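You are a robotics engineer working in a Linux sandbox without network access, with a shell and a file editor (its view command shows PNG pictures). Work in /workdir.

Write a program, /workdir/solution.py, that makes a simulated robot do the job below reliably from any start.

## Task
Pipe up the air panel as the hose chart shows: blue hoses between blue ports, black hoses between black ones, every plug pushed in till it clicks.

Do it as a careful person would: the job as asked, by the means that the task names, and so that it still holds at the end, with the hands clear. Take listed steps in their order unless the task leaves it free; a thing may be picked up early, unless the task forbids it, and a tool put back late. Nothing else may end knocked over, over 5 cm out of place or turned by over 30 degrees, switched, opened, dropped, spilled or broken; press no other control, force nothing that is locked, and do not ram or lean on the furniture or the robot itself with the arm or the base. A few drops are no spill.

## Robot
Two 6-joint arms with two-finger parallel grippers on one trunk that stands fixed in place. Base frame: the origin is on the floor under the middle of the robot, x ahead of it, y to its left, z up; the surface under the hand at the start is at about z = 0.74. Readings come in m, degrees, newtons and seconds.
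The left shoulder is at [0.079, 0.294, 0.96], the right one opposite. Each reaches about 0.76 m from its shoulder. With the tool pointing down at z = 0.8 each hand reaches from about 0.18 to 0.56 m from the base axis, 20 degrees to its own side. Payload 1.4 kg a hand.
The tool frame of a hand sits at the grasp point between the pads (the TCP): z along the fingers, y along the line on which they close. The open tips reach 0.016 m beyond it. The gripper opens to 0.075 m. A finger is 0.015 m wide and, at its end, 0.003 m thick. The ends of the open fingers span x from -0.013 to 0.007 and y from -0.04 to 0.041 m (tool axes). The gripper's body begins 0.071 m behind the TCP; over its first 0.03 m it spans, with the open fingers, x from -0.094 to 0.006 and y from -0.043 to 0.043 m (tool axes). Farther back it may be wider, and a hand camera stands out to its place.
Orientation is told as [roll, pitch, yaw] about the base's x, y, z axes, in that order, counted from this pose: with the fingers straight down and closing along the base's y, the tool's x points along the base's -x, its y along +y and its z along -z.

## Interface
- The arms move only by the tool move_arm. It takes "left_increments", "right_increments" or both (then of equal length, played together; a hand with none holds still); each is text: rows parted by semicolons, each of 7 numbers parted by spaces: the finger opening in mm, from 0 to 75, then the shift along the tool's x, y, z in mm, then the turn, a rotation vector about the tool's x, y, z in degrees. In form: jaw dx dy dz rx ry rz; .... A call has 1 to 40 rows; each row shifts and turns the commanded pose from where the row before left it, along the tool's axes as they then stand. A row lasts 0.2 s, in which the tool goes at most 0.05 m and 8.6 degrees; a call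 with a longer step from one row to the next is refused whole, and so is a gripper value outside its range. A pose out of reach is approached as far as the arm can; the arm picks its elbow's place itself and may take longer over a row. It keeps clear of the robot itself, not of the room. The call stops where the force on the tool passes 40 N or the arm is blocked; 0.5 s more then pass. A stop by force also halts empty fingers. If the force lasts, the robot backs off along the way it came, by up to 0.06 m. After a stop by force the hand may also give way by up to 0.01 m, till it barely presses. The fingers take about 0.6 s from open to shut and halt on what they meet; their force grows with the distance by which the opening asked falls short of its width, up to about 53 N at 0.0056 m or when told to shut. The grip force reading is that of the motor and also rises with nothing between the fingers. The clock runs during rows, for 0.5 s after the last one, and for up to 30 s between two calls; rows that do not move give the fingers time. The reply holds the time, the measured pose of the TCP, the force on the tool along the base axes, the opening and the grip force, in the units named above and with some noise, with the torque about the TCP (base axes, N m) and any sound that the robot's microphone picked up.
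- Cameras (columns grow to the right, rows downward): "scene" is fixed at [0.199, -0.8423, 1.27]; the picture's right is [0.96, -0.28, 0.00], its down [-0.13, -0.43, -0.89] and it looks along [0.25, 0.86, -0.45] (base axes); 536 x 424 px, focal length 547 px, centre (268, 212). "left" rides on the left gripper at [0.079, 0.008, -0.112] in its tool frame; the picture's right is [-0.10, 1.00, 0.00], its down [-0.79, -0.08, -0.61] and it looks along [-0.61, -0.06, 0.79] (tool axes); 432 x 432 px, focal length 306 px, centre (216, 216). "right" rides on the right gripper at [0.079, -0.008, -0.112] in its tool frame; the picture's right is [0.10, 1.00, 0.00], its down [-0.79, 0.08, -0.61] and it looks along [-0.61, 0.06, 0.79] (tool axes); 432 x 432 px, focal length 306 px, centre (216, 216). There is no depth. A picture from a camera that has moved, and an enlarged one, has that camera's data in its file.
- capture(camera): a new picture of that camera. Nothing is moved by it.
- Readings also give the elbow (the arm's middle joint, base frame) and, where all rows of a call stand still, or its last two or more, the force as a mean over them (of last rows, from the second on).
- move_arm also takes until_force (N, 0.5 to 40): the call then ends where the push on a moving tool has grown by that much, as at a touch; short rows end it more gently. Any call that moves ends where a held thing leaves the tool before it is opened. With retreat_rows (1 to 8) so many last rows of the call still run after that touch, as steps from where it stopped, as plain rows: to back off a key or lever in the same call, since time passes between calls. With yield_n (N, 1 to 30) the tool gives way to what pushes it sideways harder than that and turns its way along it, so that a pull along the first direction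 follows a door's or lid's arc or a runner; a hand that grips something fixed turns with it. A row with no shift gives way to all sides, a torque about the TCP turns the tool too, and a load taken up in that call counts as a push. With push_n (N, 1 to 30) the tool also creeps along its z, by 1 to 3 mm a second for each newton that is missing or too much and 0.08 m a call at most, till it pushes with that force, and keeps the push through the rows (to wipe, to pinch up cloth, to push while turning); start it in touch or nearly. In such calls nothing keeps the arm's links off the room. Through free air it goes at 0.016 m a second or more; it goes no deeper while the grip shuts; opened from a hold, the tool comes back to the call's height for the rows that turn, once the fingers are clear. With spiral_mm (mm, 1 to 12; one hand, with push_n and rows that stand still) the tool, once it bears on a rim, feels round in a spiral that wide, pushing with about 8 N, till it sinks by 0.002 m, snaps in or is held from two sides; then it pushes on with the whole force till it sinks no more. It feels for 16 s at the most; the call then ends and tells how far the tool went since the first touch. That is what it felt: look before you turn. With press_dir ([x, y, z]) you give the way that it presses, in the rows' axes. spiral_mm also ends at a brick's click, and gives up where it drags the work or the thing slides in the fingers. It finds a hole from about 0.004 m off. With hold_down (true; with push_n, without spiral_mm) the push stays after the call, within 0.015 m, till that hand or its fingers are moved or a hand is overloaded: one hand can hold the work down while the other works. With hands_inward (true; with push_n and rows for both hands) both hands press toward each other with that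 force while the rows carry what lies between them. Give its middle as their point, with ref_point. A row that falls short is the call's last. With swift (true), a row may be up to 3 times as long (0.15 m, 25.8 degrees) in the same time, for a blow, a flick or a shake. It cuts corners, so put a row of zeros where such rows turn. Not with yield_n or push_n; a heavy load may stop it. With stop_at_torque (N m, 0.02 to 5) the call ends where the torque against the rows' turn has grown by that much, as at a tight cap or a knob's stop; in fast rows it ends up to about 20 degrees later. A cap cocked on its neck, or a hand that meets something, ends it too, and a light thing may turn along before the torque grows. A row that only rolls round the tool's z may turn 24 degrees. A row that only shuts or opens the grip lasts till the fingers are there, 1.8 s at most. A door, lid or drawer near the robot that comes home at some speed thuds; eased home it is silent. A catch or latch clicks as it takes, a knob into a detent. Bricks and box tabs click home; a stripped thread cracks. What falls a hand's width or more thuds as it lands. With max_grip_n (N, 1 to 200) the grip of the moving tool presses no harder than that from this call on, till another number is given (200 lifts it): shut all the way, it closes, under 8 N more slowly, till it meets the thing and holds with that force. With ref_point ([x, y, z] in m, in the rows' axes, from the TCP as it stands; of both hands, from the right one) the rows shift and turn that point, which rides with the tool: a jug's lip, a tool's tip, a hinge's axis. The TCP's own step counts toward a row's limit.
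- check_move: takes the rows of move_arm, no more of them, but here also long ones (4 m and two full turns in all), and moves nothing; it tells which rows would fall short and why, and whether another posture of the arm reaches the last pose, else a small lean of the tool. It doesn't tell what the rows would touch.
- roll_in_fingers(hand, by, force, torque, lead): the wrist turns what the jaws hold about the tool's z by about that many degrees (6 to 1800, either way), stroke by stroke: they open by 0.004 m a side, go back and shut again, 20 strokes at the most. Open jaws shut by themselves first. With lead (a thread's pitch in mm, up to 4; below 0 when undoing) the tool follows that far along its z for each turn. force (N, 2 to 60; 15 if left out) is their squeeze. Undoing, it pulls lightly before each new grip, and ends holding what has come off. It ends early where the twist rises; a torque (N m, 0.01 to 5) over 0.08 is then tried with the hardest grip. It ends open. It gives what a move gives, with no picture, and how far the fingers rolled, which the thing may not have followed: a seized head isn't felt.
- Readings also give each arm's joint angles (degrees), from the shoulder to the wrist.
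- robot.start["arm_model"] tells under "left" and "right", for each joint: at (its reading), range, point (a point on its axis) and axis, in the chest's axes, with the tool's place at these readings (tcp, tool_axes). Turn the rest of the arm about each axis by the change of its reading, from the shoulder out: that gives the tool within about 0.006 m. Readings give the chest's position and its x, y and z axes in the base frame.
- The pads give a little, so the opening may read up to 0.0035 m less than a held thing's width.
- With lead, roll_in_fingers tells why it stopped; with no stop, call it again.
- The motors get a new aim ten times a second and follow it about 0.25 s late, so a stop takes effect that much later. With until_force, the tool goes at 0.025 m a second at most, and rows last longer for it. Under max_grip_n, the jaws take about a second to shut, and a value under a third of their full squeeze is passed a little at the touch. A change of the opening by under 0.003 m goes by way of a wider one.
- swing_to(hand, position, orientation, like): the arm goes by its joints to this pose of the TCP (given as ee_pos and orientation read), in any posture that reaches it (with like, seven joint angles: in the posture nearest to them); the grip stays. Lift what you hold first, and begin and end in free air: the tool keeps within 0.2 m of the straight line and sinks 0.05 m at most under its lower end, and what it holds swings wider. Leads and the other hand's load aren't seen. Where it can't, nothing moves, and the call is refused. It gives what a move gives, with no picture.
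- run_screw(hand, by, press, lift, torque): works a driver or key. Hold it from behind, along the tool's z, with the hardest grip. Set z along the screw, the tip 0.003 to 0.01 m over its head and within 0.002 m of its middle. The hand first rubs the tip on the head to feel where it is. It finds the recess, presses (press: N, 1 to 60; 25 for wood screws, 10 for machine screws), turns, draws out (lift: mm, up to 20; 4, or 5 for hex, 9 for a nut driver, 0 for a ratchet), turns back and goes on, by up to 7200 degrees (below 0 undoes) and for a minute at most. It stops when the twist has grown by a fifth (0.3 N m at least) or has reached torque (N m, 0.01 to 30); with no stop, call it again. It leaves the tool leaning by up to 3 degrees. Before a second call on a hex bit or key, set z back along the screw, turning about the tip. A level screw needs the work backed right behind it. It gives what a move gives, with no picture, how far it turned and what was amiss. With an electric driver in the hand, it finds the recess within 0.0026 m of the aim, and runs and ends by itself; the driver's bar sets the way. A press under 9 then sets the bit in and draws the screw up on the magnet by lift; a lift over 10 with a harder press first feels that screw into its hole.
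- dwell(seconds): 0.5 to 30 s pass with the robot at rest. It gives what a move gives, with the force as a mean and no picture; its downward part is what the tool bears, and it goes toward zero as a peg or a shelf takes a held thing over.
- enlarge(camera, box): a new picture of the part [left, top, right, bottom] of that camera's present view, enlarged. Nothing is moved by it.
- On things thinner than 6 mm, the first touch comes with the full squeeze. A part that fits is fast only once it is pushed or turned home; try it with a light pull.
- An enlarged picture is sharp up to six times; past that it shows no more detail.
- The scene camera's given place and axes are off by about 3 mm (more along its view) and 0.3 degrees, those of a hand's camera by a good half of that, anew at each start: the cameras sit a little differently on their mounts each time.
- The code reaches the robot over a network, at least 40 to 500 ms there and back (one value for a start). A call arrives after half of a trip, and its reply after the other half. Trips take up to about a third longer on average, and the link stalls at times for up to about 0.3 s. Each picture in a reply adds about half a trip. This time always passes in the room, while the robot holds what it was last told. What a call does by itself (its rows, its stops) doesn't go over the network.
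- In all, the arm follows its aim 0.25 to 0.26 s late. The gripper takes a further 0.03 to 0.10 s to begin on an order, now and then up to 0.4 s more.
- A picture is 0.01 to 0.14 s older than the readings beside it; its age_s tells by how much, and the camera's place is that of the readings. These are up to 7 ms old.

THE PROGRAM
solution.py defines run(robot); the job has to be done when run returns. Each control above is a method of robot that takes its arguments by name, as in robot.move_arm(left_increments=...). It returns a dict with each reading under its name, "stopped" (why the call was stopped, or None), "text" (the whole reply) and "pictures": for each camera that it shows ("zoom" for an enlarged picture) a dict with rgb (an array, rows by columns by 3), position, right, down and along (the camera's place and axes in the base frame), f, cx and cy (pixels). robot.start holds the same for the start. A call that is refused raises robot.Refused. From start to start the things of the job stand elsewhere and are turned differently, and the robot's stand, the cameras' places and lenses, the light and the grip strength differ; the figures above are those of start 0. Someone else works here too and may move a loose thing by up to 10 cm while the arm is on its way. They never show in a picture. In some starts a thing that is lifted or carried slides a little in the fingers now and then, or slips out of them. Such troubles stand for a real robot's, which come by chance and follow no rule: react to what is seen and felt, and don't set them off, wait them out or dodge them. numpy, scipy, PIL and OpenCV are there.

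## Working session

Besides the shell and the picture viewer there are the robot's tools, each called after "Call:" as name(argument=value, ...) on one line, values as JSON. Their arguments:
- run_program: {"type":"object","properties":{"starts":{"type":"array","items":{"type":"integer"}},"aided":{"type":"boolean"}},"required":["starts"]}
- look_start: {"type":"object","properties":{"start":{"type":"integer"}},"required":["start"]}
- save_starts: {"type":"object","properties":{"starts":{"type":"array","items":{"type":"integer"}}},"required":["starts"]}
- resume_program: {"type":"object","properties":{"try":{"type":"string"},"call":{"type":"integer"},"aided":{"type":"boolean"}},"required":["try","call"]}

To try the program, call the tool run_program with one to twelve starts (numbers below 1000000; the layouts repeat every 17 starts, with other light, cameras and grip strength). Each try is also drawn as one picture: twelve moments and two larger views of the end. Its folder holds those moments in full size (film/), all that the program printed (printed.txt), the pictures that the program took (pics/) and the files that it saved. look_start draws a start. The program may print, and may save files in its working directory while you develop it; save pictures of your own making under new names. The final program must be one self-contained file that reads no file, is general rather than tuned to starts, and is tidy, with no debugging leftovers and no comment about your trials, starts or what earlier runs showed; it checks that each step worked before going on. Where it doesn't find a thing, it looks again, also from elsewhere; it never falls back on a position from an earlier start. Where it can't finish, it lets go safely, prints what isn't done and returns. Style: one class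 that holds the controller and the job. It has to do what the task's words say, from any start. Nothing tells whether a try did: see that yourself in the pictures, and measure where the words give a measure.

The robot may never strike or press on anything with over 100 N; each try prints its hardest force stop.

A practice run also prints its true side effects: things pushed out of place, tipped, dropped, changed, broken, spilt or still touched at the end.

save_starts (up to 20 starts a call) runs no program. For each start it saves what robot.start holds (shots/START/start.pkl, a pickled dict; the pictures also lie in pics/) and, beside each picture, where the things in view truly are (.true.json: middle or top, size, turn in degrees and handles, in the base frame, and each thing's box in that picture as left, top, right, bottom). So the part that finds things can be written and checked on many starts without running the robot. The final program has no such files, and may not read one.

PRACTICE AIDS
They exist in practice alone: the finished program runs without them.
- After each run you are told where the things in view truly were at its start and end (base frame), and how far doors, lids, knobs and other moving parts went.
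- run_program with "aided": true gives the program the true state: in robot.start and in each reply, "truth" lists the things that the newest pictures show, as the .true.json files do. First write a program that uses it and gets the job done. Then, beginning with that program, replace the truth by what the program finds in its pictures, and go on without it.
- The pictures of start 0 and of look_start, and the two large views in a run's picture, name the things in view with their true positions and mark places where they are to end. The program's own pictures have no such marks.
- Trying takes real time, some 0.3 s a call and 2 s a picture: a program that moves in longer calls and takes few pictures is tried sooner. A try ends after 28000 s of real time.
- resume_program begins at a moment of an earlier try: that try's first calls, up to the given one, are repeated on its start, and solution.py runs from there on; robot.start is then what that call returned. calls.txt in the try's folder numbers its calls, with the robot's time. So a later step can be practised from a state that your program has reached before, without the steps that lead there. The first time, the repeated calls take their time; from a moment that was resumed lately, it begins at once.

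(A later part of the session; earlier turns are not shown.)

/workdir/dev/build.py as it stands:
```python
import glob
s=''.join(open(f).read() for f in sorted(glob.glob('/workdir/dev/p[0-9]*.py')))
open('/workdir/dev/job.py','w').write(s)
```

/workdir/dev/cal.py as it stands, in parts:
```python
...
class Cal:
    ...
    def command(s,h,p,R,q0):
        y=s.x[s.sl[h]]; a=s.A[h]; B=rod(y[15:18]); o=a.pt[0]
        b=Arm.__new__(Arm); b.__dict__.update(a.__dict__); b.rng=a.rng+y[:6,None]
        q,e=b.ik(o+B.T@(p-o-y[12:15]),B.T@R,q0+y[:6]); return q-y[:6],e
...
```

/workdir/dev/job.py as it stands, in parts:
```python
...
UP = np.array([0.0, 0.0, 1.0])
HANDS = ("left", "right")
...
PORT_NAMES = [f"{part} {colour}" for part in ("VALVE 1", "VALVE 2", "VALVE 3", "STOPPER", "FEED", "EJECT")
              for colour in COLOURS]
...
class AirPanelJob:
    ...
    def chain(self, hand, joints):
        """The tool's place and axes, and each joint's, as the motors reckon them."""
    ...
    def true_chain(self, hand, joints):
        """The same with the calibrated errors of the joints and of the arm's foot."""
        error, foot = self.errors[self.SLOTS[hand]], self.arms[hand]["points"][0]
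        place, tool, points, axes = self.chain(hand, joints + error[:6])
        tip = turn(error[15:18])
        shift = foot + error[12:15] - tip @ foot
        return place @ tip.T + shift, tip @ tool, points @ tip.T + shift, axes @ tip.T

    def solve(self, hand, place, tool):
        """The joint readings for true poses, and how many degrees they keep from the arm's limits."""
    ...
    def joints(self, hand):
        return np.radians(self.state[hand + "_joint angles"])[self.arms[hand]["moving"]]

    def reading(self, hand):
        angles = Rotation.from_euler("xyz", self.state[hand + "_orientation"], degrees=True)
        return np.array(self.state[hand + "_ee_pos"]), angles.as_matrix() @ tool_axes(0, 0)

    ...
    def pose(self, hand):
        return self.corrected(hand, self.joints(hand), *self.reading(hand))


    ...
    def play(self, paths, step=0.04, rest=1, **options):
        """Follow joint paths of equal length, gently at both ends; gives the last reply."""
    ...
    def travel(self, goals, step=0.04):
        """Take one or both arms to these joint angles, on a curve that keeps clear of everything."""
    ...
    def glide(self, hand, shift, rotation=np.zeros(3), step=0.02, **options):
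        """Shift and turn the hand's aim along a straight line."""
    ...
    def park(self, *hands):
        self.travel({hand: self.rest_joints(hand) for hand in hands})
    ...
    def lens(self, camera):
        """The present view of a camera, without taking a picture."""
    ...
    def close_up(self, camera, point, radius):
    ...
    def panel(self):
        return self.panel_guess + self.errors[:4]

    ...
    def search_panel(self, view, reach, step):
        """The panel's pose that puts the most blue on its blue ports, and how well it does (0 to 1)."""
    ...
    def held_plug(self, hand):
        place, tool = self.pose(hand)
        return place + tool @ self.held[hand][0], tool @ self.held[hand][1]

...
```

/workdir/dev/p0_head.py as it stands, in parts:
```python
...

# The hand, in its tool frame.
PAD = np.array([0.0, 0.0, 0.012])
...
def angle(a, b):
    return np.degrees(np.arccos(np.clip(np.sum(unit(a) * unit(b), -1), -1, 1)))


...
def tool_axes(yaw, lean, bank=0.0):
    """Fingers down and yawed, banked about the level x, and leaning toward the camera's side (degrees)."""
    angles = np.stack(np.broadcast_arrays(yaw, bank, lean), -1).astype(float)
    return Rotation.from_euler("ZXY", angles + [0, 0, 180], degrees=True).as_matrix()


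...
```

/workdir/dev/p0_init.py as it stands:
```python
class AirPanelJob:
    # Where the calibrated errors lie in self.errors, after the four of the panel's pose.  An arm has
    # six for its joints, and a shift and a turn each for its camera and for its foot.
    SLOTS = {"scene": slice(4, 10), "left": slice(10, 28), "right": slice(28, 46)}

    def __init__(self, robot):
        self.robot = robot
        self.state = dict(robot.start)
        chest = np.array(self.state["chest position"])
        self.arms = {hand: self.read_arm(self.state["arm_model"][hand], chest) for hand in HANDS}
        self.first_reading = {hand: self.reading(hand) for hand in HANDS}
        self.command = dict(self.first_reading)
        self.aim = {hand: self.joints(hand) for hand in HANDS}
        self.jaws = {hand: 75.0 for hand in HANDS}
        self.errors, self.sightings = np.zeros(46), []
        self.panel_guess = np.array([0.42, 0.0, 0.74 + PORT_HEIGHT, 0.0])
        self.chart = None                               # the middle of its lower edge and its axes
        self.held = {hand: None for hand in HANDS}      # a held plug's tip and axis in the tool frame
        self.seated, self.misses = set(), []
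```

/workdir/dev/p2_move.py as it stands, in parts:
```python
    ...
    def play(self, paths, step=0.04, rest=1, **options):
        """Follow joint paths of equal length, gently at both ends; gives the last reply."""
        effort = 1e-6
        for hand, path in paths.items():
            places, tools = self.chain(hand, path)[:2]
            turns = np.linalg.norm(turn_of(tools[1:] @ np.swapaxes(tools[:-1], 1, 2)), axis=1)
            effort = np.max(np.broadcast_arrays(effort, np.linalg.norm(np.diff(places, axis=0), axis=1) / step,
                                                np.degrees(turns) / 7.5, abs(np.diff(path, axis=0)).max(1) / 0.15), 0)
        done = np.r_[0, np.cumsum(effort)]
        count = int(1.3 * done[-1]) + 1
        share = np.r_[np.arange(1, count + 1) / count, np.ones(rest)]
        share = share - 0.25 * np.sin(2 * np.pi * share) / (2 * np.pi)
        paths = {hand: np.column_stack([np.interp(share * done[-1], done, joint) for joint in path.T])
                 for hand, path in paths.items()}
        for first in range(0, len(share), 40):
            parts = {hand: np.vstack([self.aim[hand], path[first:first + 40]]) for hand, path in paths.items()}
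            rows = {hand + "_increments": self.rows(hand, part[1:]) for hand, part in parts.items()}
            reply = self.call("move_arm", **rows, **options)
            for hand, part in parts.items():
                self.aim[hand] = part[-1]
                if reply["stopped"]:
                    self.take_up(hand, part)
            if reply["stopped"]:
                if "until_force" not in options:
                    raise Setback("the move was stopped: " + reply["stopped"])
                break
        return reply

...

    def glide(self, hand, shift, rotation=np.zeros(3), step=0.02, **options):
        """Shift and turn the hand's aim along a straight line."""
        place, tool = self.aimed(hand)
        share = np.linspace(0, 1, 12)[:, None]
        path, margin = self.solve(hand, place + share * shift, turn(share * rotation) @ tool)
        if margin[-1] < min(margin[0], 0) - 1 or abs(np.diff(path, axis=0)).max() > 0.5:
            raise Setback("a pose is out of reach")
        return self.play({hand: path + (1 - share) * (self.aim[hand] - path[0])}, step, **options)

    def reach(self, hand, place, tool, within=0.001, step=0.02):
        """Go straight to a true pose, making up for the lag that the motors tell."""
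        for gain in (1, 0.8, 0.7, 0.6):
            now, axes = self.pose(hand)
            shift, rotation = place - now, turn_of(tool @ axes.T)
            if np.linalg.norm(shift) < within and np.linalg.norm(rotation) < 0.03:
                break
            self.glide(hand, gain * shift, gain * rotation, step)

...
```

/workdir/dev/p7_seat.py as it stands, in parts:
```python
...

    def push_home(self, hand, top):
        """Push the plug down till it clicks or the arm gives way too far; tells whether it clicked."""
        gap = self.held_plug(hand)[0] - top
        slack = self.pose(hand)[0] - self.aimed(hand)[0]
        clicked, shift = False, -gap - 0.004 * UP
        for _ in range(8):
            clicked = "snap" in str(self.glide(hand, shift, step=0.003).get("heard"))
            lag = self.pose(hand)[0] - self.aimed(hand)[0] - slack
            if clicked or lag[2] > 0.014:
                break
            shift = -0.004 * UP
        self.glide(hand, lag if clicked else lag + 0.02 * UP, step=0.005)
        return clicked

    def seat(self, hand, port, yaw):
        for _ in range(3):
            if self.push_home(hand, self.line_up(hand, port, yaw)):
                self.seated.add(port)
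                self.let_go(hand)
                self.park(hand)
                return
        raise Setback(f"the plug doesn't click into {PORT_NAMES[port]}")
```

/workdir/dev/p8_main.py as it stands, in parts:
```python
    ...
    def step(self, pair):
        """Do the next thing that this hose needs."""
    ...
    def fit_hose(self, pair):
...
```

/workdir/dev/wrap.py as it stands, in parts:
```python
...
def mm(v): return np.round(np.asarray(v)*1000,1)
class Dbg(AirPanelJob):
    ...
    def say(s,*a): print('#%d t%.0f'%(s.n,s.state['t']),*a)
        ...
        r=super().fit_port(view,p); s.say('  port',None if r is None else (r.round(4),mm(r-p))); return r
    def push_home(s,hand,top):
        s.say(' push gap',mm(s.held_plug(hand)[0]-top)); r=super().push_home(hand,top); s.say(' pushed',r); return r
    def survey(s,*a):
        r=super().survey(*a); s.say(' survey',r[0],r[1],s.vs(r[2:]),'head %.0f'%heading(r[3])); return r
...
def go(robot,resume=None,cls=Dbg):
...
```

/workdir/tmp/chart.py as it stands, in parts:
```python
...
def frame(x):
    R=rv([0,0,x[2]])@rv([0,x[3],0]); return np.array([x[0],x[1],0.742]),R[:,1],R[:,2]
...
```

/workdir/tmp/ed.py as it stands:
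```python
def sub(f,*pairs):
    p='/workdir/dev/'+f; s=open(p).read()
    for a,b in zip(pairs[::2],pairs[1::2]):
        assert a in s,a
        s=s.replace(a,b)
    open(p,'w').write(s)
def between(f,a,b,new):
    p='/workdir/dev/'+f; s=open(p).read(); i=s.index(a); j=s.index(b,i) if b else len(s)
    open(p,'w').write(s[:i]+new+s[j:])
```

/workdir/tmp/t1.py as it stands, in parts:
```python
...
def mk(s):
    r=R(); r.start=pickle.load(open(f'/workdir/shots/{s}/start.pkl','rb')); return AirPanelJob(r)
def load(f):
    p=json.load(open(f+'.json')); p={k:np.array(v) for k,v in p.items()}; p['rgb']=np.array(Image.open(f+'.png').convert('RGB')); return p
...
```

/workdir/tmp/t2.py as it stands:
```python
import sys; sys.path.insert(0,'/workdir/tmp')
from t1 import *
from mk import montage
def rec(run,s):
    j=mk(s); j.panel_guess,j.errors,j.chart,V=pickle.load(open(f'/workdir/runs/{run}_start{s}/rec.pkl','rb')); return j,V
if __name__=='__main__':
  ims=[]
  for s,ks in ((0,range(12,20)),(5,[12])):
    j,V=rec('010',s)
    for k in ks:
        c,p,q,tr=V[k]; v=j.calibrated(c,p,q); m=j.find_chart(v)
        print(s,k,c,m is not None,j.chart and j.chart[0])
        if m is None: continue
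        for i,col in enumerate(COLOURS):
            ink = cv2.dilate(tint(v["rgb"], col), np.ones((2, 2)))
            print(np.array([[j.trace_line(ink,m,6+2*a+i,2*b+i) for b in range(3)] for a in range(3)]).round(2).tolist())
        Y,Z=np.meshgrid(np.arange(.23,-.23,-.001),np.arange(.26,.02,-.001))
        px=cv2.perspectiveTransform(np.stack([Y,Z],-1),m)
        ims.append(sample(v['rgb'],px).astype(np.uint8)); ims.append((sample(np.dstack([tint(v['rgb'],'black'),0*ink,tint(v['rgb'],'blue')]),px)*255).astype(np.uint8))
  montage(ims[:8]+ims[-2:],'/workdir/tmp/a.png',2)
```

```bash
cd /workdir/tmp && python3 t8.py | head -30; sed -n 155,170p ../runs/013_start0/calls.txt | cut -c1-400
```

```text
0 left K [ 49.  95. 199. -14.   9.   5.] corr [ 0.49  0.47  0.77 -0.26  0.41  0.68] 
   dead [0.04 0.26 0.25 0.56 0.39 0.48] bias [-0.1  -0.13  0.02  0.01 -0.2  -0.1 ] sd [0.13 0.12 0.15 0.24 0.17 0.16]
[[ 2.01  0.57  0.57  0.23  0.23 -0.57 -0.57  0.23  0.23 -0.23 -0.23 -1.15 -1.15 -2.01 -2.01  2.01  2.01 -1.15 -1.15  0.57  0.57 -0.23 -0.23 -1.15 -1.15]
 [ 1.68  0.63  0.5   0.32  0.37 -0.27 -0.66  0.08  0.06 -0.02 -0.06 -0.99 -1.21 -1.81 -2.05  1.59  1.88 -0.53 -1.18  0.16  0.4   0.04 -0.2  -0.99 -1.27]
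 [ 0.27  0.21  0.28  0.19  0.05 -0.25 -0.17 -0.02  0.15 -0.06 -0.23 -0.39 -0.33 -0.52 -0.48 -0.06  0.07 -0.55 -0.52 -0.1   0.07 -0.19 -0.22 -0.38 -0.26]]
[[ 3.01 -3.01 -3.01  0.34  0.34 -0.86 -0.86  1.72  1.72 -0.34 -0.34 -3.01 -3.01  1.72  1.72 -1.72 -1.72 -0.34 -0.34  3.01  3.01 -3.01 -3.01  3.01  3.01]
 [ 3.46 -2.21 -3.08  0.03 -0.11  0.01 -0.74  0.56  1.23  0.31 -0.12 -1.99 -2.83  0.1   1.44 -0.18 -1.86 -0.06 -0.23  1.77  2.75 -2.04 -2.49  1.5   3.24]
 [ 0.35 -0.44 -0.37 -0.06  0.4  -0.48 -0.59  0.57  1.06  0.41  0.19 -0.83 -1.01  0.61  0.89 -0.65 -0.51 -0.8  -0.92  0.32  0.58 -0.39 -0.91  0.6   0.37]]
0 left K [ 52.  45. -17.  29.  13.   7.] corr [ 0.07  0.42 -0.09  0.29  0.45  0.32] 
   dead [0.02 0.29 0.04 0.43 0.63 0.49] bias [-0.15 -0.04  0.1   0.02 -0.01 -0.34] sd [0.07 0.22 0.34 0.26 0.13 0.16]
0 right K [ 53.  42. 164.  -2.  -4.   3.] corr [ 0.37  0.23  0.53 -0.03 -0.23  0.3 ] 
   dead [0.01 0.03 0.13 0.57 0.61 0.51] bias [ 0.   -0.34  0.23  0.03 -0.02 -0.02] sd [0.1  0.26 0.18 0.3  0.15 0.11]
0 right K [ 79.  70. -25.   9.   8.   5.] corr [ 0.15  0.57 -0.09  0.09  0.36  0.23] 
   dead [ 0.03  0.23 -0.04  0.37  0.66  0.54] bias [-0.2  -0.04  0.12  0.1  -0.04 -0.19] sd [0.08 0.14 0.2  0.27 0.11 0.22]
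20 left K [ -4. 149. 164. -10.   9.   5.] corr [-0.02  0.75  0.59 -0.2   0.38  0.61] 
   dead [0.03 0.22 0.1  0.62 0.44 0.53] bias [-0.2  -0.19  0.19  0.04 -0.17 -0.1 ] sd [0.08 0.07 0.19 0.28 0.2  0.11]
20 left K [119.  76.  52.  43.  15.   3.] corr [0.23 0.57 0.19 0.4  0.48 0.21] 
   dead [0.03 0.24 0.04 0.4  0.62 0.67] bias [-0.16 -0.08  0.17  0.04 -0.   -0.19] sd [0.08 0.19 0.2  0.24 0.15 0.16]
20 right K [ 68. 189. 239. -12.  -2.   2.] corr [ 0.27  0.69  0.64 -0.21 -0.09  0.37] 
   dead [0.04 0.22 0.03 0.63 0.55 0.51] bias [-0.14 -0.21  0.15 -0.02 -0.13 -0.11] sd [0.06 0.07 0.14 0.27 0.11 0.13]
20 right K [115.  65. 112. -21.   6.   5.] corr [ 0.14  0.54  0.42 -0.21  0.24  0.26] 
   dead [0.02 0.21 0.07 0.38 0.62 0.6 ] bias [-0.2  -0.23  0.22 -0.06 -0.04 -0.19] sd [0.05 0.16 0.21 0.18 0.1  0.13]
155 241.2 s move_arm
156 241.4 s enlarge
157 242.8 s move_arm
158 242.9 s enlarge
159 244.1 s move_arm
160 245.1 s move_arm
161 245.3 s enlarge
162 247.0 s move_arm
163 248.3 s move_arm
164 249.5 s move_arm
165 250.8 s move_arm
166 252.0 s move_arm
167 253.3 s move_arm
168 254.6 s move_arm
169 257.4 s move_arm
170 257.6 s enlarge
```

```bash
cd /workdir && cat > solution.py <<'EOF'
import sys; sys.path.insert(0,'/workdir/dev')
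from wrap import *
def run(robot):
    j=AirPanelJob(robot); j.panel_guess[:2]=j.search_panel(j.lens('scene'),.22,.004)[0][:2]; j.park(*HANDS); L=[]
    rng=np.random.RandomState(0)
    h='left'; j.jaws[h]=0
    def note(): L.append((h,j.aim[h].copy(),j.solve(h,*j.pose(h))[0],j.joints(h),j.state[h+'_ft_force'],j.state[h+'_torque'],j.command[h],j.reading(h)))
    for P,R in (([j.panel[0]-0.1,j.panel[1],0.80],tool_axes(0,-25)),):
        j.travel({h:j.solve(h,np.array(P),R)[0]}); note()
        j.glide(h,-0.06*UP,step=0.005,until_force=12); note()
        for k in range(3): j.glide(h,-0.004*UP,step=0.004,rest=3); note()
        q0=j.aim[h].copy()
        for k in range(6):
            for s in (1,-1):
                d=np.eye(6)[k]*s*[.012,.012,.012,.03,.03,.03]
                try:
                    j.play({h:np.array([j.aim[h],q0+d])},rest=3); note()
                except Setback as e: print(e)
        j.glide(h,0.06*UP)
    pickle.dump(L,open('fr.pkl','wb'))
EOF
```

```text
(no output)
```

Call:
run_program(starts=[0])

```text
start 0: the program ran to its end; ended at 34 s after 19 calls; force stops 0; side effects: none; picture: runs/015_start0/film.png
truly, at the start (base frame, m): blue air hose middle [0.416, 0.358, 0.744]; blue hose plug middle [0.385, 0.253, 0.746], turned -6.0 degrees; blue hose plug middle [0.423, 0.247, 0.746], turned -3.0 degrees; black air hose middle [0.295, -0.293, 0.742]; black hose plug middle [0.316, -0.184, 0.746], turned -22.0 degrees; black hose plug middle [0.353, -0.199, 0.746], turned -22.0 degrees; blue air hose middle [0.448, 0.381, 0.744]; blue hose plug middle [0.467, 0.271, 0.747], turned 9.0 degrees; blue hose plug middle [0.505, 0.285, 0.746], turned 22.0 degrees; black air hose middle [0.466, -0.337, 0.743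]; black hose plug middle [0.46, -0.226, 0.746], turned -6.0 degrees; black hose plug middle [0.5, -0.231, 0.746], turned -4.0 degrees; blue air hose middle [0.669, 0.364, 0.743]; blue hose plug middle [0.592, 0.285, 0.746], turned 142.0 degrees; blue hose plug middle [0.625, 0.263, 0.746], turned 144.0 degrees; black air hose middle [0.634, -0.32, 0.743]
truly, at the end (base frame, m): blue air hose middle [0.416, 0.358, 0.744]; blue hose plug middle [0.385, 0.253, 0.746], turned -6.0 degrees; blue hose plug middle [0.423, 0.247, 0.746], turned -3.0 degrees; black air hose middle [0.295, -0.293, 0.742]; black hose plug middle [0.316, -0.184, 0.746], turned -22.0 degrees; black hose plug middle [0.353, -0.199, 0.746], turned -22.0 degrees; blue air hose middle [0.448, 0.381, 0.744]; blue hose plug middle [0.467, 0.271, 0.747], turned 9.0 degrees; blue hose plug middle [0.505, 0.285, 0.746], turned 22.0 degrees; black air hose middle [0.466, -0.337, 0.743]; black hose plug middle [0.46, -0.226, 0.746], turned -6.0 degrees; black hose plug middle [0.5, -0.231, 0.746], turned -4.0 degrees; blue air hose middle [0.669, 0.364, 0.743]; blue hose plug middle [0.592, 0.285, 0.746], turned 142.0 degrees; blue hose plug middle [0.625, 0.263, 0.746], turned 144.0 degrees; black air hose middle [0.634, -0.32, 0.743]
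```

```bash
cd /workdir && cat > tmp/t9.py <<'EOF'
from t1 import *
j=mk(0); L=pickle.load(open('/workdir/runs/015_start0/fr.pkl','rb'))
lag=[];tau=[]
for h,aim,q,qj,F,T,cmd,rd in L:
    p,Rm,P,ax=j.chain(h,qj); J=np.c_[np.cross(ax,p-P),ax]
    lag.append(aim-qj); tau.append(-J@np.r_[F,T])
    print(np.degrees(aim-qj).round(1),tau[-1].round(2),F,((rd[0]-cmd[0])*1000).round(1))
lag,tau=np.array(lag),np.array(tau)
print([np.polyfit(lag[:,k],tau[:,k],1).round(2) for k in range(6)],[np.corrcoef(lag[:,k],tau[:,k])[0,1].round(2) for k in range(6)])
EOF
cd tmp && python3 t9.py
```

```text
[ 0.1  0.2 -0.  -0.7  0.8  0.6] [-0.21  0.77  0.81  0.24  0.1   0.03] [0.6, -1.1, 1.9] [-1.9  0.5  0.1]
[-0.1 -0.1  0.3 -0.7  0.3  0.4] [-0.22  2.11  2.51  1.09  0.02 -0.09] [2.8, -3.3, 3.6] [-1.6 -0.  -0. ]
[-0.1  0.4  0.5 -1.5  0.2  0.3] [ 0.36  3.   -0.28 -1.17 -0.35  0.24] [-4.4, 5.4, 11.8] [-1.7  0.4  2.9]
[-0.2  0.7  0.8 -2.4 -0.1  0.3] [-0.27  5.99  1.28 -1.05 -0.23  0.2 ] [-6.0, 4.6, 20.4] [-1.8  0.7  5.8]
[-0.2  1.1  0.8 -3.2 -0.2  0.4] [-1.3   9.17  3.12 -0.8   0.04  0.08] [-7.9, 2.5, 29.3] [-1.8  1.7  8.8]
[-0.1  1.1  1.  -3.2 -1.2  0.4] [-0.61  8.59  2.52 -0.98 -0.46  0.19] [-7.4, 4.5, 27.9] [0.7 3.8 8.8]
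[-0.4  1.2  0.8 -3.1  0.5  0.6] [-2.35  9.95  4.37 -0.1   0.41 -0.02] [-7.9, -1.0, 29.8] [-4.2 -0.9  8.9]
[-0.1  1.3  0.8 -3.   0.   0.6] [-0.96 10.39  3.19 -1.07 -0.24  0.21] [-8.7, 4.6, 33.6] [-1.3  1.3  9.3]
[-0.1  0.8  0.5 -2.7  0.   0.6] [-0.9   7.12  2.83 -0.34 -0.03  0.09] [-4.9, 1.3, 22.1] [-3.1  3.   5.4]
[-0.2  1.2  0.8 -2.2 -0.1  0.6] [-0.84  9.2   3.13 -0.67 -0.2   0.16] [-7.1, 3.6, 29.2] [ 0.6 -1.2  9.5]
[-0.1  0.9  0.8 -4.  -0.1  0.7] [-1.07  7.59  1.47 -1.51 -0.12  0.2 ] [-9.3, 4.6, 26.2] [-4.5  4.9  6.9]
[-0.1  1.1  0.9 -1.5 -0.1  0.7] [-1.79  9.67  4.52  0.02  0.13  0.06] [-5.9, -0.8, 28.7] [ 3.3 -3.3 10. ]
[-0.2  1.2  0.6 -4.4 -0.2  0.7] [-1.11 10.17  4.16 -0.41 -0.16  0.08] [-6.4, 1.7, 31.4] [-6.5  6.7  7.1]
[-0.2  1.1  0.8 -3.   1.4  0.7] [-1.54  9.48  3.61 -0.58  0.13  0.14] [-7.4, 1.5, 29.7] [-5.  -1.6  7.8]
[-0.2  1.2  0.8 -3.  -1.6  0.7] [-1.2   9.31  3.86 -0.35 -0.11  0.08] [-6.1, 1.2, 28.6] [1.4 4.4 9.5]
[-0.2  1.2  0.8 -3.2 -0.2  1.9] [-1.    9.57  3.82 -0.44 -0.19  0.27] [-5.9, 2.3, 29.6] [-1.6  2.6  9. ]
[-0.2  1.2  0.9 -3.   0.   0.1] [-1.56  9.11  3.66 -0.43  0.06  0.04] [-7.0, 0.7, 28.2] [-1.5  0.   9. ]
[array([238.09,  -0.43]), array([399.67,   1.14]), array([145.41,   1.04]), array([19.42,  0.38]), array([ 9.65, -0.07]), array([5.15, 0.06])] [np.float64(0.62), np.float64(0.98), np.float64(0.5), np.float64(0.56), np.float64(0.53), np.float64(0.36)]
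```

```bash
cd /workdir && cat > tmp/e.py <<'EOF'
import sys; sys.path.insert(0,'/workdir/tmp')
from ed import *
sub('p0_head.py','''# The hand, in its tool frame.''','''# The joints: how stiff their motors hold (N m a radian), and how far an aim leads before friction lets go.
STIFFNESS = np.array([300, 420, 250, 28, 15, 15])
STICK = np.radians([0.03, 0.2, 0.08, 0.45, 0.5, 0.45])

# The hand, in its tool frame.''')
sub('p0_init.py','''        self.jaws =''','''        self.lead = {hand: np.zeros(6) for hand in HANDS}       # how far each aim leads its joint, within STICK
        self.jaws =''')
sub('p2_move.py','''                self.aim[hand] = part[-1]
                if reply''','''                self.aim[hand] = part[-1]
                for change in np.diff(part, axis=0):
                    self.lead[hand] = np.clip(self.lead[hand] + change, -STICK, STICK)
                if reply''',
'''    def glide(self, hand, shift, rotation=np.zeros(3), step=0.02, **options):
        """Shift and turn the hand's aim along a straight line."""''','''    def glide(self, hand, shift, rotation=np.zeros(3), step=0.02, strain=np.zeros(6), **options):
        """Shift and turn the hand along a straight line, friction allowed for; strain is added to the joints' aims."""''',
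'''        return self.play({hand: path + (1 - share) * (self.aim[hand] - path[0])}, step, **options)''',
'''        change = path[-1] - path[0] + strain
        slack = (STICK * np.sign(change) - self.lead[hand]) * np.minimum(abs(change) / (0.4 * STICK), 1) ** 2
        path = path + self.aim[hand] - path[0] + share * strain + np.minimum(6 * share, 1) * slack
        return self.play({hand: path}, step, **options)''',
'''for gain in (1, 0.8, 0.7, 0.6):''','''for gain in (1, 0.9, 0.8):''')
between('p7_seat.py','    def push_home','    def seat(','''    def push_home(self, hand, top):
        """Lower the plug into the port and press, straight down, till it clicks; tells whether it did."""
        self.glide(hand, top - 0.005 * UP - self.held_plug(hand)[0], step=0.004)
        (place, tool), slack = self.pose(hand), self.aim[hand] - self.joints(hand)
        _, _, points, axes = self.true_chain(hand, self.joints(hand))
        depth, clicked = self.held_plug(hand)[0][2], False
        for force in (4, 4, 4, 4, 4, 4):
            tip = self.held_plug(hand)[0]
            strain = force * (np.cross(tip - points, axes) @ UP) / STIFFNESS
            shift = 0.7 * (top - tip) * [1, 1, 0] + (tip[2] - depth) * UP
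            clicked, depth = "snap" in str(self.glide(hand, shift, step=0.004, strain=strain).get("heard")), tip[2]
            self.peek(hand, top)
            if clicked:
                break
        self.play({hand: np.array([self.aim[hand], self.joints(hand) + slack])}, step=0.01)
        self.peek(hand, top)
        if not clicked:
            self.glide(hand, 0.02 * UP, step=0.005)
        return clicked

''')
sub('wrap.py','''    def survey(s''','''    def peek(s,hand,top):
        if not s.truth: return
        v=s.close_up(hand,top+0.008*UP,0.03); tip,ax=s.held_plug(hand); c=tip-.022*ax
        t=min([t for t in s.truth if 'plug' in t['name']],key=lambda t:np.linalg.norm(c-t['centre']))
        s.say('   peek read',mm(tip-top),'tilt %.1f'%angle(ax,-UP),'true c',mm(t['centre']-top),t['tilt'],'F',s.state[hand+'_ft_force'],'dq',np.degrees(s.aim[hand]-s.joints(hand)).round(1))
    def survey(s''')
EOF
python3 tmp/e.py && python3 dev/build.py && cat > solution.py <<'EOF'
import sys; sys.path.insert(0,'/workdir/dev')
import wrap
def run(robot): wrap.go(robot,('013_start0',151))
EOF
```

```text
(no output)
```

Call:
resume_program(try="013_start0", call=151, aided=true)

```text
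start 0: the program ran to its end; ended at 232 s after 0 calls; force stops 0; side effects: blue hose a is still touched; blue hose b is still touched; picture: runs/016_start0/film.png
truly, at the start (base frame, m): blue air hose middle [0.416, 0.358, 0.744]; blue hose plug middle [0.385, 0.253, 0.746], turned -6.0 degrees; blue hose plug middle [0.423, 0.247, 0.746], turned -3.0 degrees; black air hose middle [0.295, -0.293, 0.742]; black hose plug middle [0.316, -0.184, 0.746], turned -22.0 degrees; black hose plug middle [0.353, -0.199, 0.746], turned -22.0 degrees; blue air hose middle [0.448, 0.381, 0.744]; blue hose plug middle [0.467, 0.271, 0.747], turned 9.0 degrees; blue hose plug middle [0.505, 0.285, 0.746], turned 22.0 degrees; black air hose middle [0.466, -0.337, 0.743]; black hose plug middle [0.46, -0.226, 0.746], turned -6.0 degrees; black hose plug middle [0.5, -0.231, 0.746], turned -4.0 degrees; blue air hose middle [0.669, 0.364, 0.743]; blue hose plug middle [0.592, 0.285, 0.746], turned 142.0 degrees; blue hose plug middle [0.625, 0.263, 0.746], turned 144.0 degrees; black air hose middle [0.634, -0.32, 0.743]
truly, at the end (base frame, m): blue air hose middle [0.416, 0.277, 1.117]; blue hose plug middle [0.408, 0.275, 0.922], turned 171.0 degrees; blue hose plug middle [0.417, 0.21, 1.256], turned -146.0 degrees; black air hose middle [0.295, -0.293, 0.742]; black hose plug middle [0.316, -0.184, 0.746], turned -22.0 degrees; black hose plug middle [0.353, -0.199, 0.746], turned -22.0 degrees; blue air hose middle [0.486, 0.373, 0.745]; blue hose plug middle [0.591, 0.325, 0.747], turned 55.0 degrees; blue hose plug middle [0.537, 0.27, 0.747], turned 38.0 degrees; black air hose middle [0.532, 0.02, 0.827]; black hose plug middle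 [0.576, 0.031, 0.808], turned 60.0 degrees; black hose plug middle [0.45, 0.081, 0.807], turned 48.0 degrees; blue air hose middle [0.669, 0.364, 0.743]; blue hose plug middle [0.594, 0.284, 0.747], turned -31.0 degrees; blue hose plug middle [0.625, 0.263, 0.746], turned 144.0 degrees; black air hose middle [0.634, -0.32, 0.743]
```

```bash
cd /workdir && cat runs/016_start0/log.txt
```

```text
#151 t231 STEP (1, 9) held ['left', 'right'] seated [1, 9]
Traceback (most recent call last):
  File "/workdir/dev/wrap.py", line 65, in go
    try: j.run()
         ~~~~~^^
  File "/workdir/dev/job.py", line 1149, in run
    self.fit_hose(pair)
    ~~~~~~~~~~~~~^^^^^^
  File "/workdir/dev/job.py", line 1137, in fit_hose
    self.step(pair)
    ~~~~~~~~~^^^^^^
  File "/workdir/dev/wrap.py", line 52, in step
    s.snaps[s.n]=s.snapshot(); s.say('STEP',pair,'held',[h for h in HANDS if s.held[h]],'seated',sorted(s.seated)); return super().step(pair)
                                                                                                                           ~~~~~~~~~~~~^^^^^^
  File "/workdir/dev/job.py", line 1130, in step
    yaws = self.bring_to_ports(targets)
  File "/workdir/dev/wrap.py", line 50, in bring_to_ports
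    r=super().bring_to_ports(t); s.say(' at ports',t,r); return r
  File "/workdir/dev/job.py", line 1065, in bring_to_ports
    self.travel({hand: plans[hand][1][k] for hand, k in picks.items()}, 0.025)
    ~~~~~~~~~~~^^^^^^^^^^^^^^^^^^^^^^^^^^^^^^^^^^^^^^^^^^^^^^^^^^^^^^^^^^^^^^^
  File "/workdir/dev/job.py", line 369, in travel
    gaps = np.min([self.clearance(hand, paths[hand], paths.get(OTHER[hand])) for hand in goals], 0)
ValueError: zero-size array to reduction operation minimum which has no identity
#151 t231 END seated [1, 9]
```

```bash
cd /workdir && cat > tmp/e.py <<'EOF'
import sys; sys.path.insert(0,'/workdir/tmp')
from ed import *
between('p8_main.py','    def fit_hose','    def run(','''    def fit_hose(self, pair):
        for _ in range(12):
            if self.seated.issuperset(pair):
                return
            try:
                self.step(pair)
            except Setback as setback:
                print(f"{PORT_NAMES[pair[1]]}: {setback}")
                raise

''')
EOF
python3 tmp/e.py && python3 dev/build.py
```

```text
(no output)
```

Call:
resume_program(try="013_start0", call=151, aided=true)

```text
start 0: the program ran to its end; ended at 639 s after 279 calls; force stops 0; side effects: black hose b is still touched; black hose is still touched; picture: runs/017_start0/film.png
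truly, at the start (base frame, m): blue air hose middle [0.416, 0.358, 0.744]; blue hose plug middle [0.385, 0.253, 0.746], turned -6.0 degrees; blue hose plug middle [0.423, 0.247, 0.746], turned -3.0 degrees; black air hose middle [0.295, -0.293, 0.742]; black hose plug middle [0.316, -0.184, 0.746], turned -22.0 degrees; black hose plug middle [0.353, -0.199, 0.746], turned -22.0 degrees; blue air hose middle [0.448, 0.381, 0.744]; blue hose plug middle [0.467, 0.271, 0.747], turned 9.0 degrees; blue hose plug middle [0.505, 0.285, 0.746], turned 22.0 degrees; black air hose middle [0.466, -0.337, 0.743]; black hose plug middle [0.46, -0.226, 0.746], turned -6.0 degrees; black hose plug middle [0.5, -0.231, 0.746], turned -4.0 degrees; blue air hose middle [0.669, 0.364, 0.743]; blue hose plug middle [0.592, 0.285, 0.746], turned 142.0 degrees; blue hose plug middle [0.625, 0.263, 0.746], turned 144.0 degrees; black air hose middle [0.634, -0.32, 0.743]
truly, at the end (base frame, m): blue air hose middle [0.523, 0.093, 0.896]; blue hose plug middle [0.53, 0.03, 0.807], turned 134.0 degrees; blue hose plug middle [0.45, 0.115, 0.807], turned 147.0 degrees; black air hose middle [0.526, -0.063, 0.822]; black hose plug middle [0.575, -0.074, 0.807], turned 46.0 degrees; black hose plug middle [0.45, 0.013, 0.808], turned 77.0 degrees; blue air hose middle [0.486, 0.373, 0.745]; blue hose plug middle [0.591, 0.325, 0.747], turned 55.0 degrees; blue hose plug middle [0.537, 0.27, 0.747], turned 38.0 degrees; black air hose middle [0.532, 0.027, 0.815]; black hose plug middle [0.576, 0.03, 0.808], turned 60.0 degrees; black hose plug middle [0.45, 0.081, 0.807], turned 48.0 degrees; blue air hose middle [0.519, -0.018, 0.863]; blue hose plug middle [0.45, 0.047, 0.808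], turned 145.0 degrees; blue hose plug middle [0.529, -0.075, 0.807], turned 92.0 degrees; black air hose middle [0.424, 0.273, 1.136]
```

```bash
cd /workdir && cut -c1-190 runs/017_start0/log.txt | grep -v "held \(left\|right\) True" | head -230
```

```text
#151 t231 STEP (0, 8) held ['left', 'right'] seated [1, 9]
#152 t238  at ports {'left': 0, 'right': 8} {'left': -47, 'right': 12}
#156 t241   port (array([0.4449, 0.1164, 0.7956]), array([-0.1,  2.2, -1.2]))
#160 t245   port (array([0.4431, 0.1153, 0.7957]), array([-1.8, -1.1,  0.1]))
#163 t247   port (array([0.4435, 0.1151, 0.7955]), array([ 0.4, -0.1, -0.1]))
#163 t247  push gap [-0.6  1.   5.2]
#166 t251    peek read [ 0.7 -0.8 -5.3] tilt 0.1 true c [ 6.5  0.9 19.5] 2 F [-5.0, 2.2, 5.0] dq [-0.2  0.2  0.4  2.2  0.8 -0.6]
#168 t253    peek read [ 0.8  1.7 -6.3] tilt 0.5 true c [ 5.5  0.9 18.5] 2 F [3.5, -1.5, 4.7] dq [-0.   0.5  0.5  3.8  1.3 -0.4]
#170 t255    peek read [-0.1  1.  -7.7] tilt 0.7 true c [ 5.5 -0.1 17.5] 2 F [2.3, -1.2, 7.0] dq [0.  0.7 0.5 5.6 1.7 0.5]
#172 t257    peek read [ -1.7   0.1 -10.9] tilt 0.4 true c [ 5.5 -0.1 15.5] 2 F [-2.1, 1.9, 11.4] dq [-0.1  0.9  0.7  6.6  2.2  0.3]
#173 t258   !! move_arm None snap
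#174 t258    peek read [ -1.8   1.  -15.7] tilt 0.5 true c [ 5.5 -0.1 11.5] 2 F [-4.9, 1.8, 15.7] dq [-0.2  0.9  0.9  7.7  2.5  0.1]
#176 t261    peek read [  1.4  -0.8 -11.9] tilt 0.7 true c [ 5.5 -0.1 11.5] 2 F [-4.1, 1.0, 3.4] dq [ 0.   0.4  0.5  0.   0.7 -0.6]
#176 t261  pushed True
#182 t271   port (array([0.528 , 0.0292, 0.796 ]), array([ 2.8, -0.1, -0.8]))
#185 t274   port (array([0.5279, 0.0287, 0.7972]), array([-0.1, -0.5,  1.2]))
#189 t277   port (array([0.5279, 0.0292, 0.7979]), array([0. , 0.5, 0.7]))
#189 t277  push gap [ 0.4 -0.5  5.3]
#192 t281    peek read [-1.5 -0.3 -4.8] tilt 0.2 true c [ 3.1  0.8 18.1] 2 F [0.2, -0.2, 5.3] dq [-0.1  0.3  0.4  1.6 -0.6 -0. ]
#194 t283    peek read [-1.7 -0.8 -9.5] tilt 0.1 true c [ 2.1  0.8 14.1] 1 F [-2.3, -1.4, 8.5] dq [-0.   0.6  0.   3.7 -0.9  0. ]
#195 t285   !! move_arm None snap
#196 t285    peek read [ -2.   -1.4 -16.1] tilt 0.5 true c [2.1 0.8 9.1] 2 F [-8.4, -5.7, 15.1] dq [-0.1  0.9  0.5  4.6 -1.4  0.1]
#198 t287    peek read [ -0.5  -1.  -13.6] tilt 0.5 true c [2.1 0.8 9.1] 2 F [-7.7, -4.6, 9.5] dq [-0.1  0.3  0.2 -0.3 -0.4 -0. ]
#198 t287  pushed True
#201 t296 STEP (3, 11) held [] seated [0, 1, 8, 9]
#203 t300  survey right [180  38   0] c [ 0.315 -0.185  0.748] err [-1.2 -0.7  1.8] tilt 90/90 head 72
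#211 t311  grip right c [ 0.312 -0.188  0.748] err [-6.2 -3.   0.7] tilt 90/90 w 0.0116
#213 t313 STEP (3, 11) held ['right'] seated [0, 1, 8, 9]
#213 t313  meeting [ 0.405 -0.201  0.901] holder [ 0.412 -0.156  1.276] yaw 15
#218 t329   hanging c [ 0.421 -0.233  0.914] err [ 4.5 -9.4  3.1] tilt 2/2 moved [ 16.6 -32.1  16.8]
#221 t333   hanging c [ 0.417 -0.227  0.915] err [ 0.4 -2.6  4. ] tilt 2/2 moved [-3.6  6.1  0.9]
#223 t335   hanging c [ 0.417 -0.226  0.911] err [-0.4 -2.2 -0.1] tilt 1/2 moved [-1.   0.7 -4. ]
#225 t336   hanging c [ 0.416 -0.226  0.914] err [-0.9 -2.4  2.6] tilt 2/2 moved [-0.2 -0.5  2.7]
#227 t337   hanging c [ 0.415 -0.228  0.915] err [-2.5 -4.   4.2] tilt 2/2 moved [-1.5 -1.6  1.6]
#230 t340   hanging c [ 0.414 -0.227  0.915] err [-3.5 -3.   4. ] tilt 1/2 moved [-1.6  1.7 -0.2]
#231 t342  grip left c [ 0.414 -0.227  0.915] err [-1.5 -2.   4. ] tilt 1/1 w 0.0115
#232 t342   held left False tip [25.7  0.  23. ] ang 29.4 side 0.0 out 27.8 off -3.0 c [ 0.412 -0.227  0.915] err [-2.6 -2.1  3.9] tilt 1/1
#232 t342 STEP (3, 11) held ['left', 'right'] seated [0, 1, 8, 9]
#233 t348  at ports {'left': 3, 'right': 11} {'left': -19, 'right': 47}
#238 t352   port (array([0.4484, 0.0116, 0.7965]), array([ 3.2, -0.6, -0.2]))
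#240 t354   port (array([0.4476, 0.0123, 0.7959]), array([-0.8,  0.7, -0.6]))
#242 t355   port (array([0.4475, 0.0123, 0.7957]), array([-0.1,  0. , -0.2]))
#242 t355  push gap [1.  0.5 6.2]
#245 t359    peek read [ 1.6 -2.1 -0.6] tilt 1.8 true c [ 5.5  0.7 22.3] 4 F [3.8, -2.4, 0.3] dq [-0.   0.2  0.5  3.  -0.9  0. ]
#247 t361    peek read [ 0.1 -1.5 -1.8] tilt 2.2 true c [ 4.5  1.7 22.3] 4 F [2.7, -2.1, 5.1] dq [-0.1  0.4  0.4  5.4 -1.  -0.2]
#249 t364    peek read [-1.4 -1.3 -3.2] tilt 2.2 true c [ 3.5  1.7 22.3] 4 F [-1.9, 2.0, 8.9] dq [-0.1  0.9  0.6  6.9 -1.1 -0.4]
#251 t365    peek read [-1.1  1.  -5.4] tilt 2.1 true c [ 3.5  1.7 22.3] 5 F [-1.6, 1.2, 14.8] dq [-0.   1.2  0.5  8.7 -1.6 -0.6]
#253 t367    peek read [-0.8  0.9 -6.5] tilt 2.1 true c [ 4.5  0.7 22.3] 5 F [-5.9, 3.7, 20.3] dq [-0.   1.6  0.6 10.3 -1.8 -0.3]
#255 t369    peek read [ -1.8   0.8 -10.3] tilt 1.7 true c [ 4.5  0.7 22.3] 5 F [-8.1, 4.4, 23.7] dq [-0.1  1.7  0.9 11.7 -2.3 -0. ]
#257 t372    peek read [ 5.3 -2.5 -1.1] tilt 4.1 true c [ 6.5 -1.3 22.3] 5 F [-1.7, 1.4, 6.5] dq [ 0.   0.7  0.2  2.3 -0.3  0.1]
#258 t374  pushed False
#263 t378   port (array([0.4469, 0.0104, 0.7964]), array([ 1.7, -1.8, -0.3]))
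#265 t380   port (array([0.4477, 0.0103, 0.7955]), array([ 0.7, -0.2, -1. ]))
#265 t380  push gap [-0.7 -0.2  7.1]
#268 t383    peek read [-1.2  1.6 -7.3] tilt 1.3 true c [ 2.3  2.7 16.5] 1 F [-8.5, 7.8, 9.8] dq [ 0.1  0.8  0.2  0.6 -1.   0. ]
#269 t385   !! move_arm None snap
#270 t385    peek read [ -1.8   1.5 -12. ] tilt 1.7 true c [ 2.3  2.7 12.5] 1 F [-5.7, 3.3, 11.3] dq [ 0.   0.7  0.3  2.3 -1.7  0.1]
#272 t387    peek read [  0.1   2.7 -10.9] tilt 1.6 true c [ 2.3  2.7 12.5] 1 F [-7.1, 1.1, 9.8] dq [ 0.   0.7  0.2 -1.5 -0.3 -0.3]
#272 t387  pushed True
#279 t400   port (array([ 0.5708, -0.075 ,  0.7962]), array([ 0.4,  0.6, -0.5]))
#282 t402   port (array([ 0.5721, -0.0758,  0.7968]), array([ 1.3, -0.8,  0.5]))
#284 t404   port (array([ 0.5712, -0.076 ,  0.7969]), array([-0.9, -0.3,  0.1]))
#284 t404  push gap [-0.6  0.2  4.9]
#287 t408    peek read [ 1.1  0.2 -4.1] tilt 0.7 true c [ 4.8  2.  19.1] 5 F [-0.9, 0.8, 4.2] dq [-0.2  0.3  0.6  2.2  1.   0.1]
#289 t410    peek read [ 0.6 -0.3 -5.8] tilt 0.9 true c [ 4.8  2.  18.1] 5 F [1.3, 2.5, 6.2] dq [-0.1  0.6  0.6  4.4  1.4  0.2]
#291 t412    peek read [ 0.2 -0.4 -9.1] tilt 0.9 true c [ 4.8  2.  16.1] 4 F [-4.4, 0.0, 7.9] dq [-0.1  0.7  0.7  6.3  1.8  0.2]
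#293 t414    peek read [ -1.   -1.1 -13.8] tilt 1.0 true c [ 4.8  2.  13.1] 4 F [-0.4, 1.6, 11.4] dq [0.  1.  0.6 8.3 2.5 0.1]
#294 t416   !! move_arm None snap
#295 t416    peek read [ -2.4   0.8 -18.2] tilt 1.1 true c [ 4.8  2.  10.1] 4 F [-5.6, -3.3, 19.8] dq [ 0.1  1.5  0.7  9.6  3.6 -0.1]
#297 t419    peek read [  0.    3.8 -11.7] tilt 2.4 true c [ 4.8  2.  10.1] 3 F [-2.5, -1.8, 3.4] dq [-0.1  0.5  0.1  0.6  0.4  0. ]
#297 t419  pushed True
#300 t427 STEP (2, 10) held [] seated [0, 1, 3, 8, 9, 11]
#304 t434  survey left [180 -10  -6] c [0.586 0.283 0.748] err [-8.3 -0.9  0.8] tilt 90/90 head -120
#314 t448  grip left c [0.589 0.286 0.746] err [-6.1  3.3 -0.9] tilt 90/90 w 0.0114
#316 t450 STEP (2, 10) held ['left'] seated [0, 1, 3, 8, 9, 11]
#316 t450  meeting [0.405 0.259 0.901] holder [0.372 0.23  1.288] yaw -30
#321 t466   hanging c [0.427 0.279 0.918] err [1.6 4.5 1.5] tilt 3/3 moved [22.6 19.4 21.3]
#324 t470   hanging c [0.421 0.275 0.919] err [-3.6  0.6  1.7] tilt 2/3 moved [-5.8 -4.7  0.2]
#326 t472   hanging c [0.422 0.273 0.918] err [-3.2 -0.7  1.5] tilt 2/3 moved [ 0.2 -1.4 -0.2]
#327 t474  grip right c [0.422 0.273 0.918] err [-3.2 -1.7  1.5] tilt 2/1 w 0.0117
#328 t474 STEP (2, 10) held ['left', 'right'] seated [0, 1, 3, 8, 9, 11]
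#328 t474  meeting [ 0.405 -0.201  0.901] holder [ 0.389 -0.158  1.268] yaw 30
#332 t487 STEP (2, 10) held ['right'] seated [0, 1, 3, 8, 9, 11]
#332 t487  meeting [ 0.405 -0.201  0.901] holder [ 0.389 -0.158  1.268] yaw 30
#336 t494   hanging c [ 0.435 -0.215  0.956] err [ 5.5 -8.5  7. ] tilt 3/6 moved [ 29.2 -15.2  58.8]
#339 t499   hanging c [ 0.429 -0.21   0.951] err [-0.  -3.8  2.1] tilt 4/6 moved [-7.   6.1 -4.9]
#341 t501   hanging c [ 0.428 -0.208  0.951] err [-0.6 -1.9  2.3] tilt 4/6 moved [-0.7  2.   0.3]
#342 t503  grip left c [ 0.428 -0.208  0.951] err [ 1.4 -0.9  2.3] tilt 4/6 w 0.0115
#343 t503 STEP (2, 10) held ['left', 'right'] seated [0, 1, 3, 8, 9, 11]
#344 t510  at ports {'left': 2, 'right': 10} {'left': 2, 'right': 47}
#348 t512   port (array([0.4451, 0.0458, 0.796 ]), array([-0. , -0.4, -0.8]))
#350 t514   port (array([0.4359, 0.047 , 0.7969]), array([-9.2,  1.2,  0.9]))
#352 t515   port (array([0.4436, 0.0454, 0.7968]), array([ 7.7, -1.5, -0.1]))
#355 t518   port (array([0.446 , 0.0475, 0.7962]), array([ 2.3,  2.1, -0.6]))
#355 t518  push gap [-0.7 -2.5  6.3]
#358 t522    peek read [-0.2 -2.9 -3.7] tilt 1.2 true c [ 4.  -0.5 19.8] 1 F [0.5, 3.2, 4.7] dq [ 0.  -1.7 -1.7  6.7 -1.  -0. ]
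#360 t524    peek read [-0.2 -2.2 -6.4] tilt 1.0 true c [ 4.  -0.5 17.8] 0 F [0.3, 0.4, 6.8] dq [ 0.  -1.7 -1.7  8.8 -1.4 -0.4]
#362 t526    peek read [-0.8 -2.2 -8.6] tilt 1.3 true c [ 4.  -0.5 16.8] 0 F [-0.8, 2.4, 9.2] dq [ 0.  -1.3 -1.7 10.3 -1.8 -0.6]
#363 t528   !! move_arm None snap
#364 t528    peek read [ -1.1  -0.5 -14. ] tilt 0.9 true c [ 4.  -0.5 11.8] 0 F [0.4, -1.1, 9.3] dq [ 0.1 -1.6 -1.3 11.5 -2.5 -0.7]
#366 t530    peek read [  1.8  -0.7 -12. ] tilt 1.6 true c [ 4.  -0.5 11.8] 0 F [-6.0, 3.6, 9.4] dq [ 0.2 -1.8 -1.8  5.  -0.9  0.1]
#366 t530  pushed True
#373 t543   port (array([ 0.5251, -0.074 ,  0.7964]), array([-0.2,  1.7, -0.4]))
#375 t545   port (array([ 0.5245, -0.0738,  0.796 ]), array([-0.6,  0.2, -0.3]))
#375 t545  push gap [0.8 0.5 6.3]
#378 t549    peek read [ 0.5 -0.3 -5.6] tilt 1.9 true c [ 5.5 -1.2 18. ] 1 F [1.6, 0.2, 4.6] dq [-0.6  1.3  1.2  0.8  0.5 -0.4]
#380 t550    peek read [ 0.4  0.  -6.4] tilt 2.0 true c [ 4.5 -1.2 17. ] 2 F [2.2, 0.3, 4.9] dq [-0.8  1.6  1.1  2.9  0.3 -0.3]
#382 t552    peek read [ 0.5 -1.1 -8.5] tilt 2.2 true c [ 4.5 -1.2 16. ] 2 F [-1.3, -1.3, 8.3] dq [-0.7  1.7  1.2  4.9  0.7 -0.3]
#384 t554    peek read [ -1.1  -1.6 -11.6] tilt 2.0 true c [ 4.5 -1.2 15. ] 2 F [-3.8, -1.7, 10.9] dq [-0.6  2.1  1.2  6.3  1.2 -0.2]
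#385 t556   !! move_arm None snap
#386 t556    peek read [ -1.6  -1.7 -16.7] tilt 1.7 true c [ 4.5 -1.2 11. ] 2 F [-3.1, -2.6, 19.5] dq [-0.5  2.2  1.2  7.9  1.6 -0.2]
#388 t559    peek read [  1.1  -0.  -11. ] tilt 3.6 true c [ 4.5 -1.2 11. ] 3 F [3.1, 2.4, -0.1] dq [-0.6  1.4  0.4  0.1 -0.6 -0.3]
#388 t559  pushed True
#391 t567 STEP (5, 7) held [] seated [0, 1, 2, 3, 8, 9, 10, 11]
#395 t574  survey right [180  10   6] c [ 0.567 -0.227  0.748] err [-5.2  0.8  1.8] tilt 90/90 head 112
#404 t586  grip right c [ 0.572 -0.23   0.746] err [ 0.  -3.3 -0.2] tilt 90/90 w 0.0114
#406 t588 STEP (5, 7) held ['right'] seated [0, 1, 2, 3, 8, 9, 10, 11]
#406 t588  meeting [ 0.405 -0.201  0.901] holder [ 0.386 -0.156  1.274] yaw 15
#411 t604   hanging c [ 0.428 -0.22   0.924] err [-100.9 -145.1  117.2] tilt 2/3 moved [ 23.8 -19.1  27. ]
#414 t607   hanging c [ 0.42  -0.214  0.922] err [-109.4 -138.8  115.1] tilt 2/3 moved [-8.5  6.5 -2.1]
#416 t609   hanging c [ 0.418 -0.213  0.922] err [-110.6 -137.9  115.4] tilt 2/3 moved [-1.3  1.   0.3]
#417 t612  grip left c [ 0.418 -0.213  0.922] err [-110.6 -137.9  115.4] tilt 2/3 w 0.0116
#418 t612 STEP (5, 7) held ['left', 'right'] seated [0, 1, 2, 3, 8, 9, 10, 11]
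#418 t612  meeting [0.405 0.259 0.901] holder [0.404 0.214 1.266] yaw -15
#422 t625 STEP (5, 7) held ['left'] seated [0, 1, 2, 3, 8, 9, 10, 11]
#422 t625  meeting [0.405 0.259 0.901] holder [0.404 0.214 1.266] yaw -15
#426 t632   hanging c [0.433 0.296 0.951] err [4.6 9.1 5.7] tilt 25/28 moved [20.6 43.3 55.5]
#430 t638   hanging c [0.425 0.287 0.949] err [-3.3  0.6  3.6] tilt 28/27 moved [-6.7 -7.4 -1.7]
STOPPER black: a pose is out of reach
Traceback (most recent call last):
  File "/workdir/dev/wrap.py", line 65, in go
    try: j.run()
         ~~~~~^^
  File "/workdir/dev/job.py", line 1149, in run
    self.fit_hose(pair)
    ~~~~~~~~~~~~~^^^^^^
  File "/workdir/dev/job.py", line 1139, in fit_hose
    self.step(pair)
    ~~~~~~~~~^^^^^^
  File "/workdir/dev/wrap.py", line 52, in step
    s.snaps[s.n]=s.snapshot(); s.say('STEP',pair,'held',[h for h in HANDS if s.held[h]],'seated',sorted(s.seated)); return super().step(pair)
                                                                                                                           ~~~~~~~~~~~~^^^^^^
  File "/workdir/dev/job.py", line 1125, in step
    self.take_hanging(holders[0], colour)
    ~~~~~~~~~~~~~~~~~^^^^^^^^^^^^^^^^^^^^
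  File "/workdir/dev/job.py", line 1010, in take_hanging
    self.reach(hand, grip - tool @ PAD, tool, 0.002, 0.012)
    ~~~~~~~~~~^^^^^^^^^^^^^^^^^^^^^^^^^^^^^^^^^^^^^^^^^^^^^
  File "/workdir/dev/job.py", line 412, in reach
    self.glide(hand, gain * shift, gain * rotation, step)
    ~~~~~~~~~~^^^^^^^^^^^^^^^^^^^^^^^^^^^^^^^^^^^^^^^^^^^
  File "/workdir/dev/job.py", line 399, in glide
    raise Setback("a pose is out of reach")
job.Setback: a pose is out of reach
#430 t638 END seated [0, 1, 2, 3, 8, 9, 10, 11]
```

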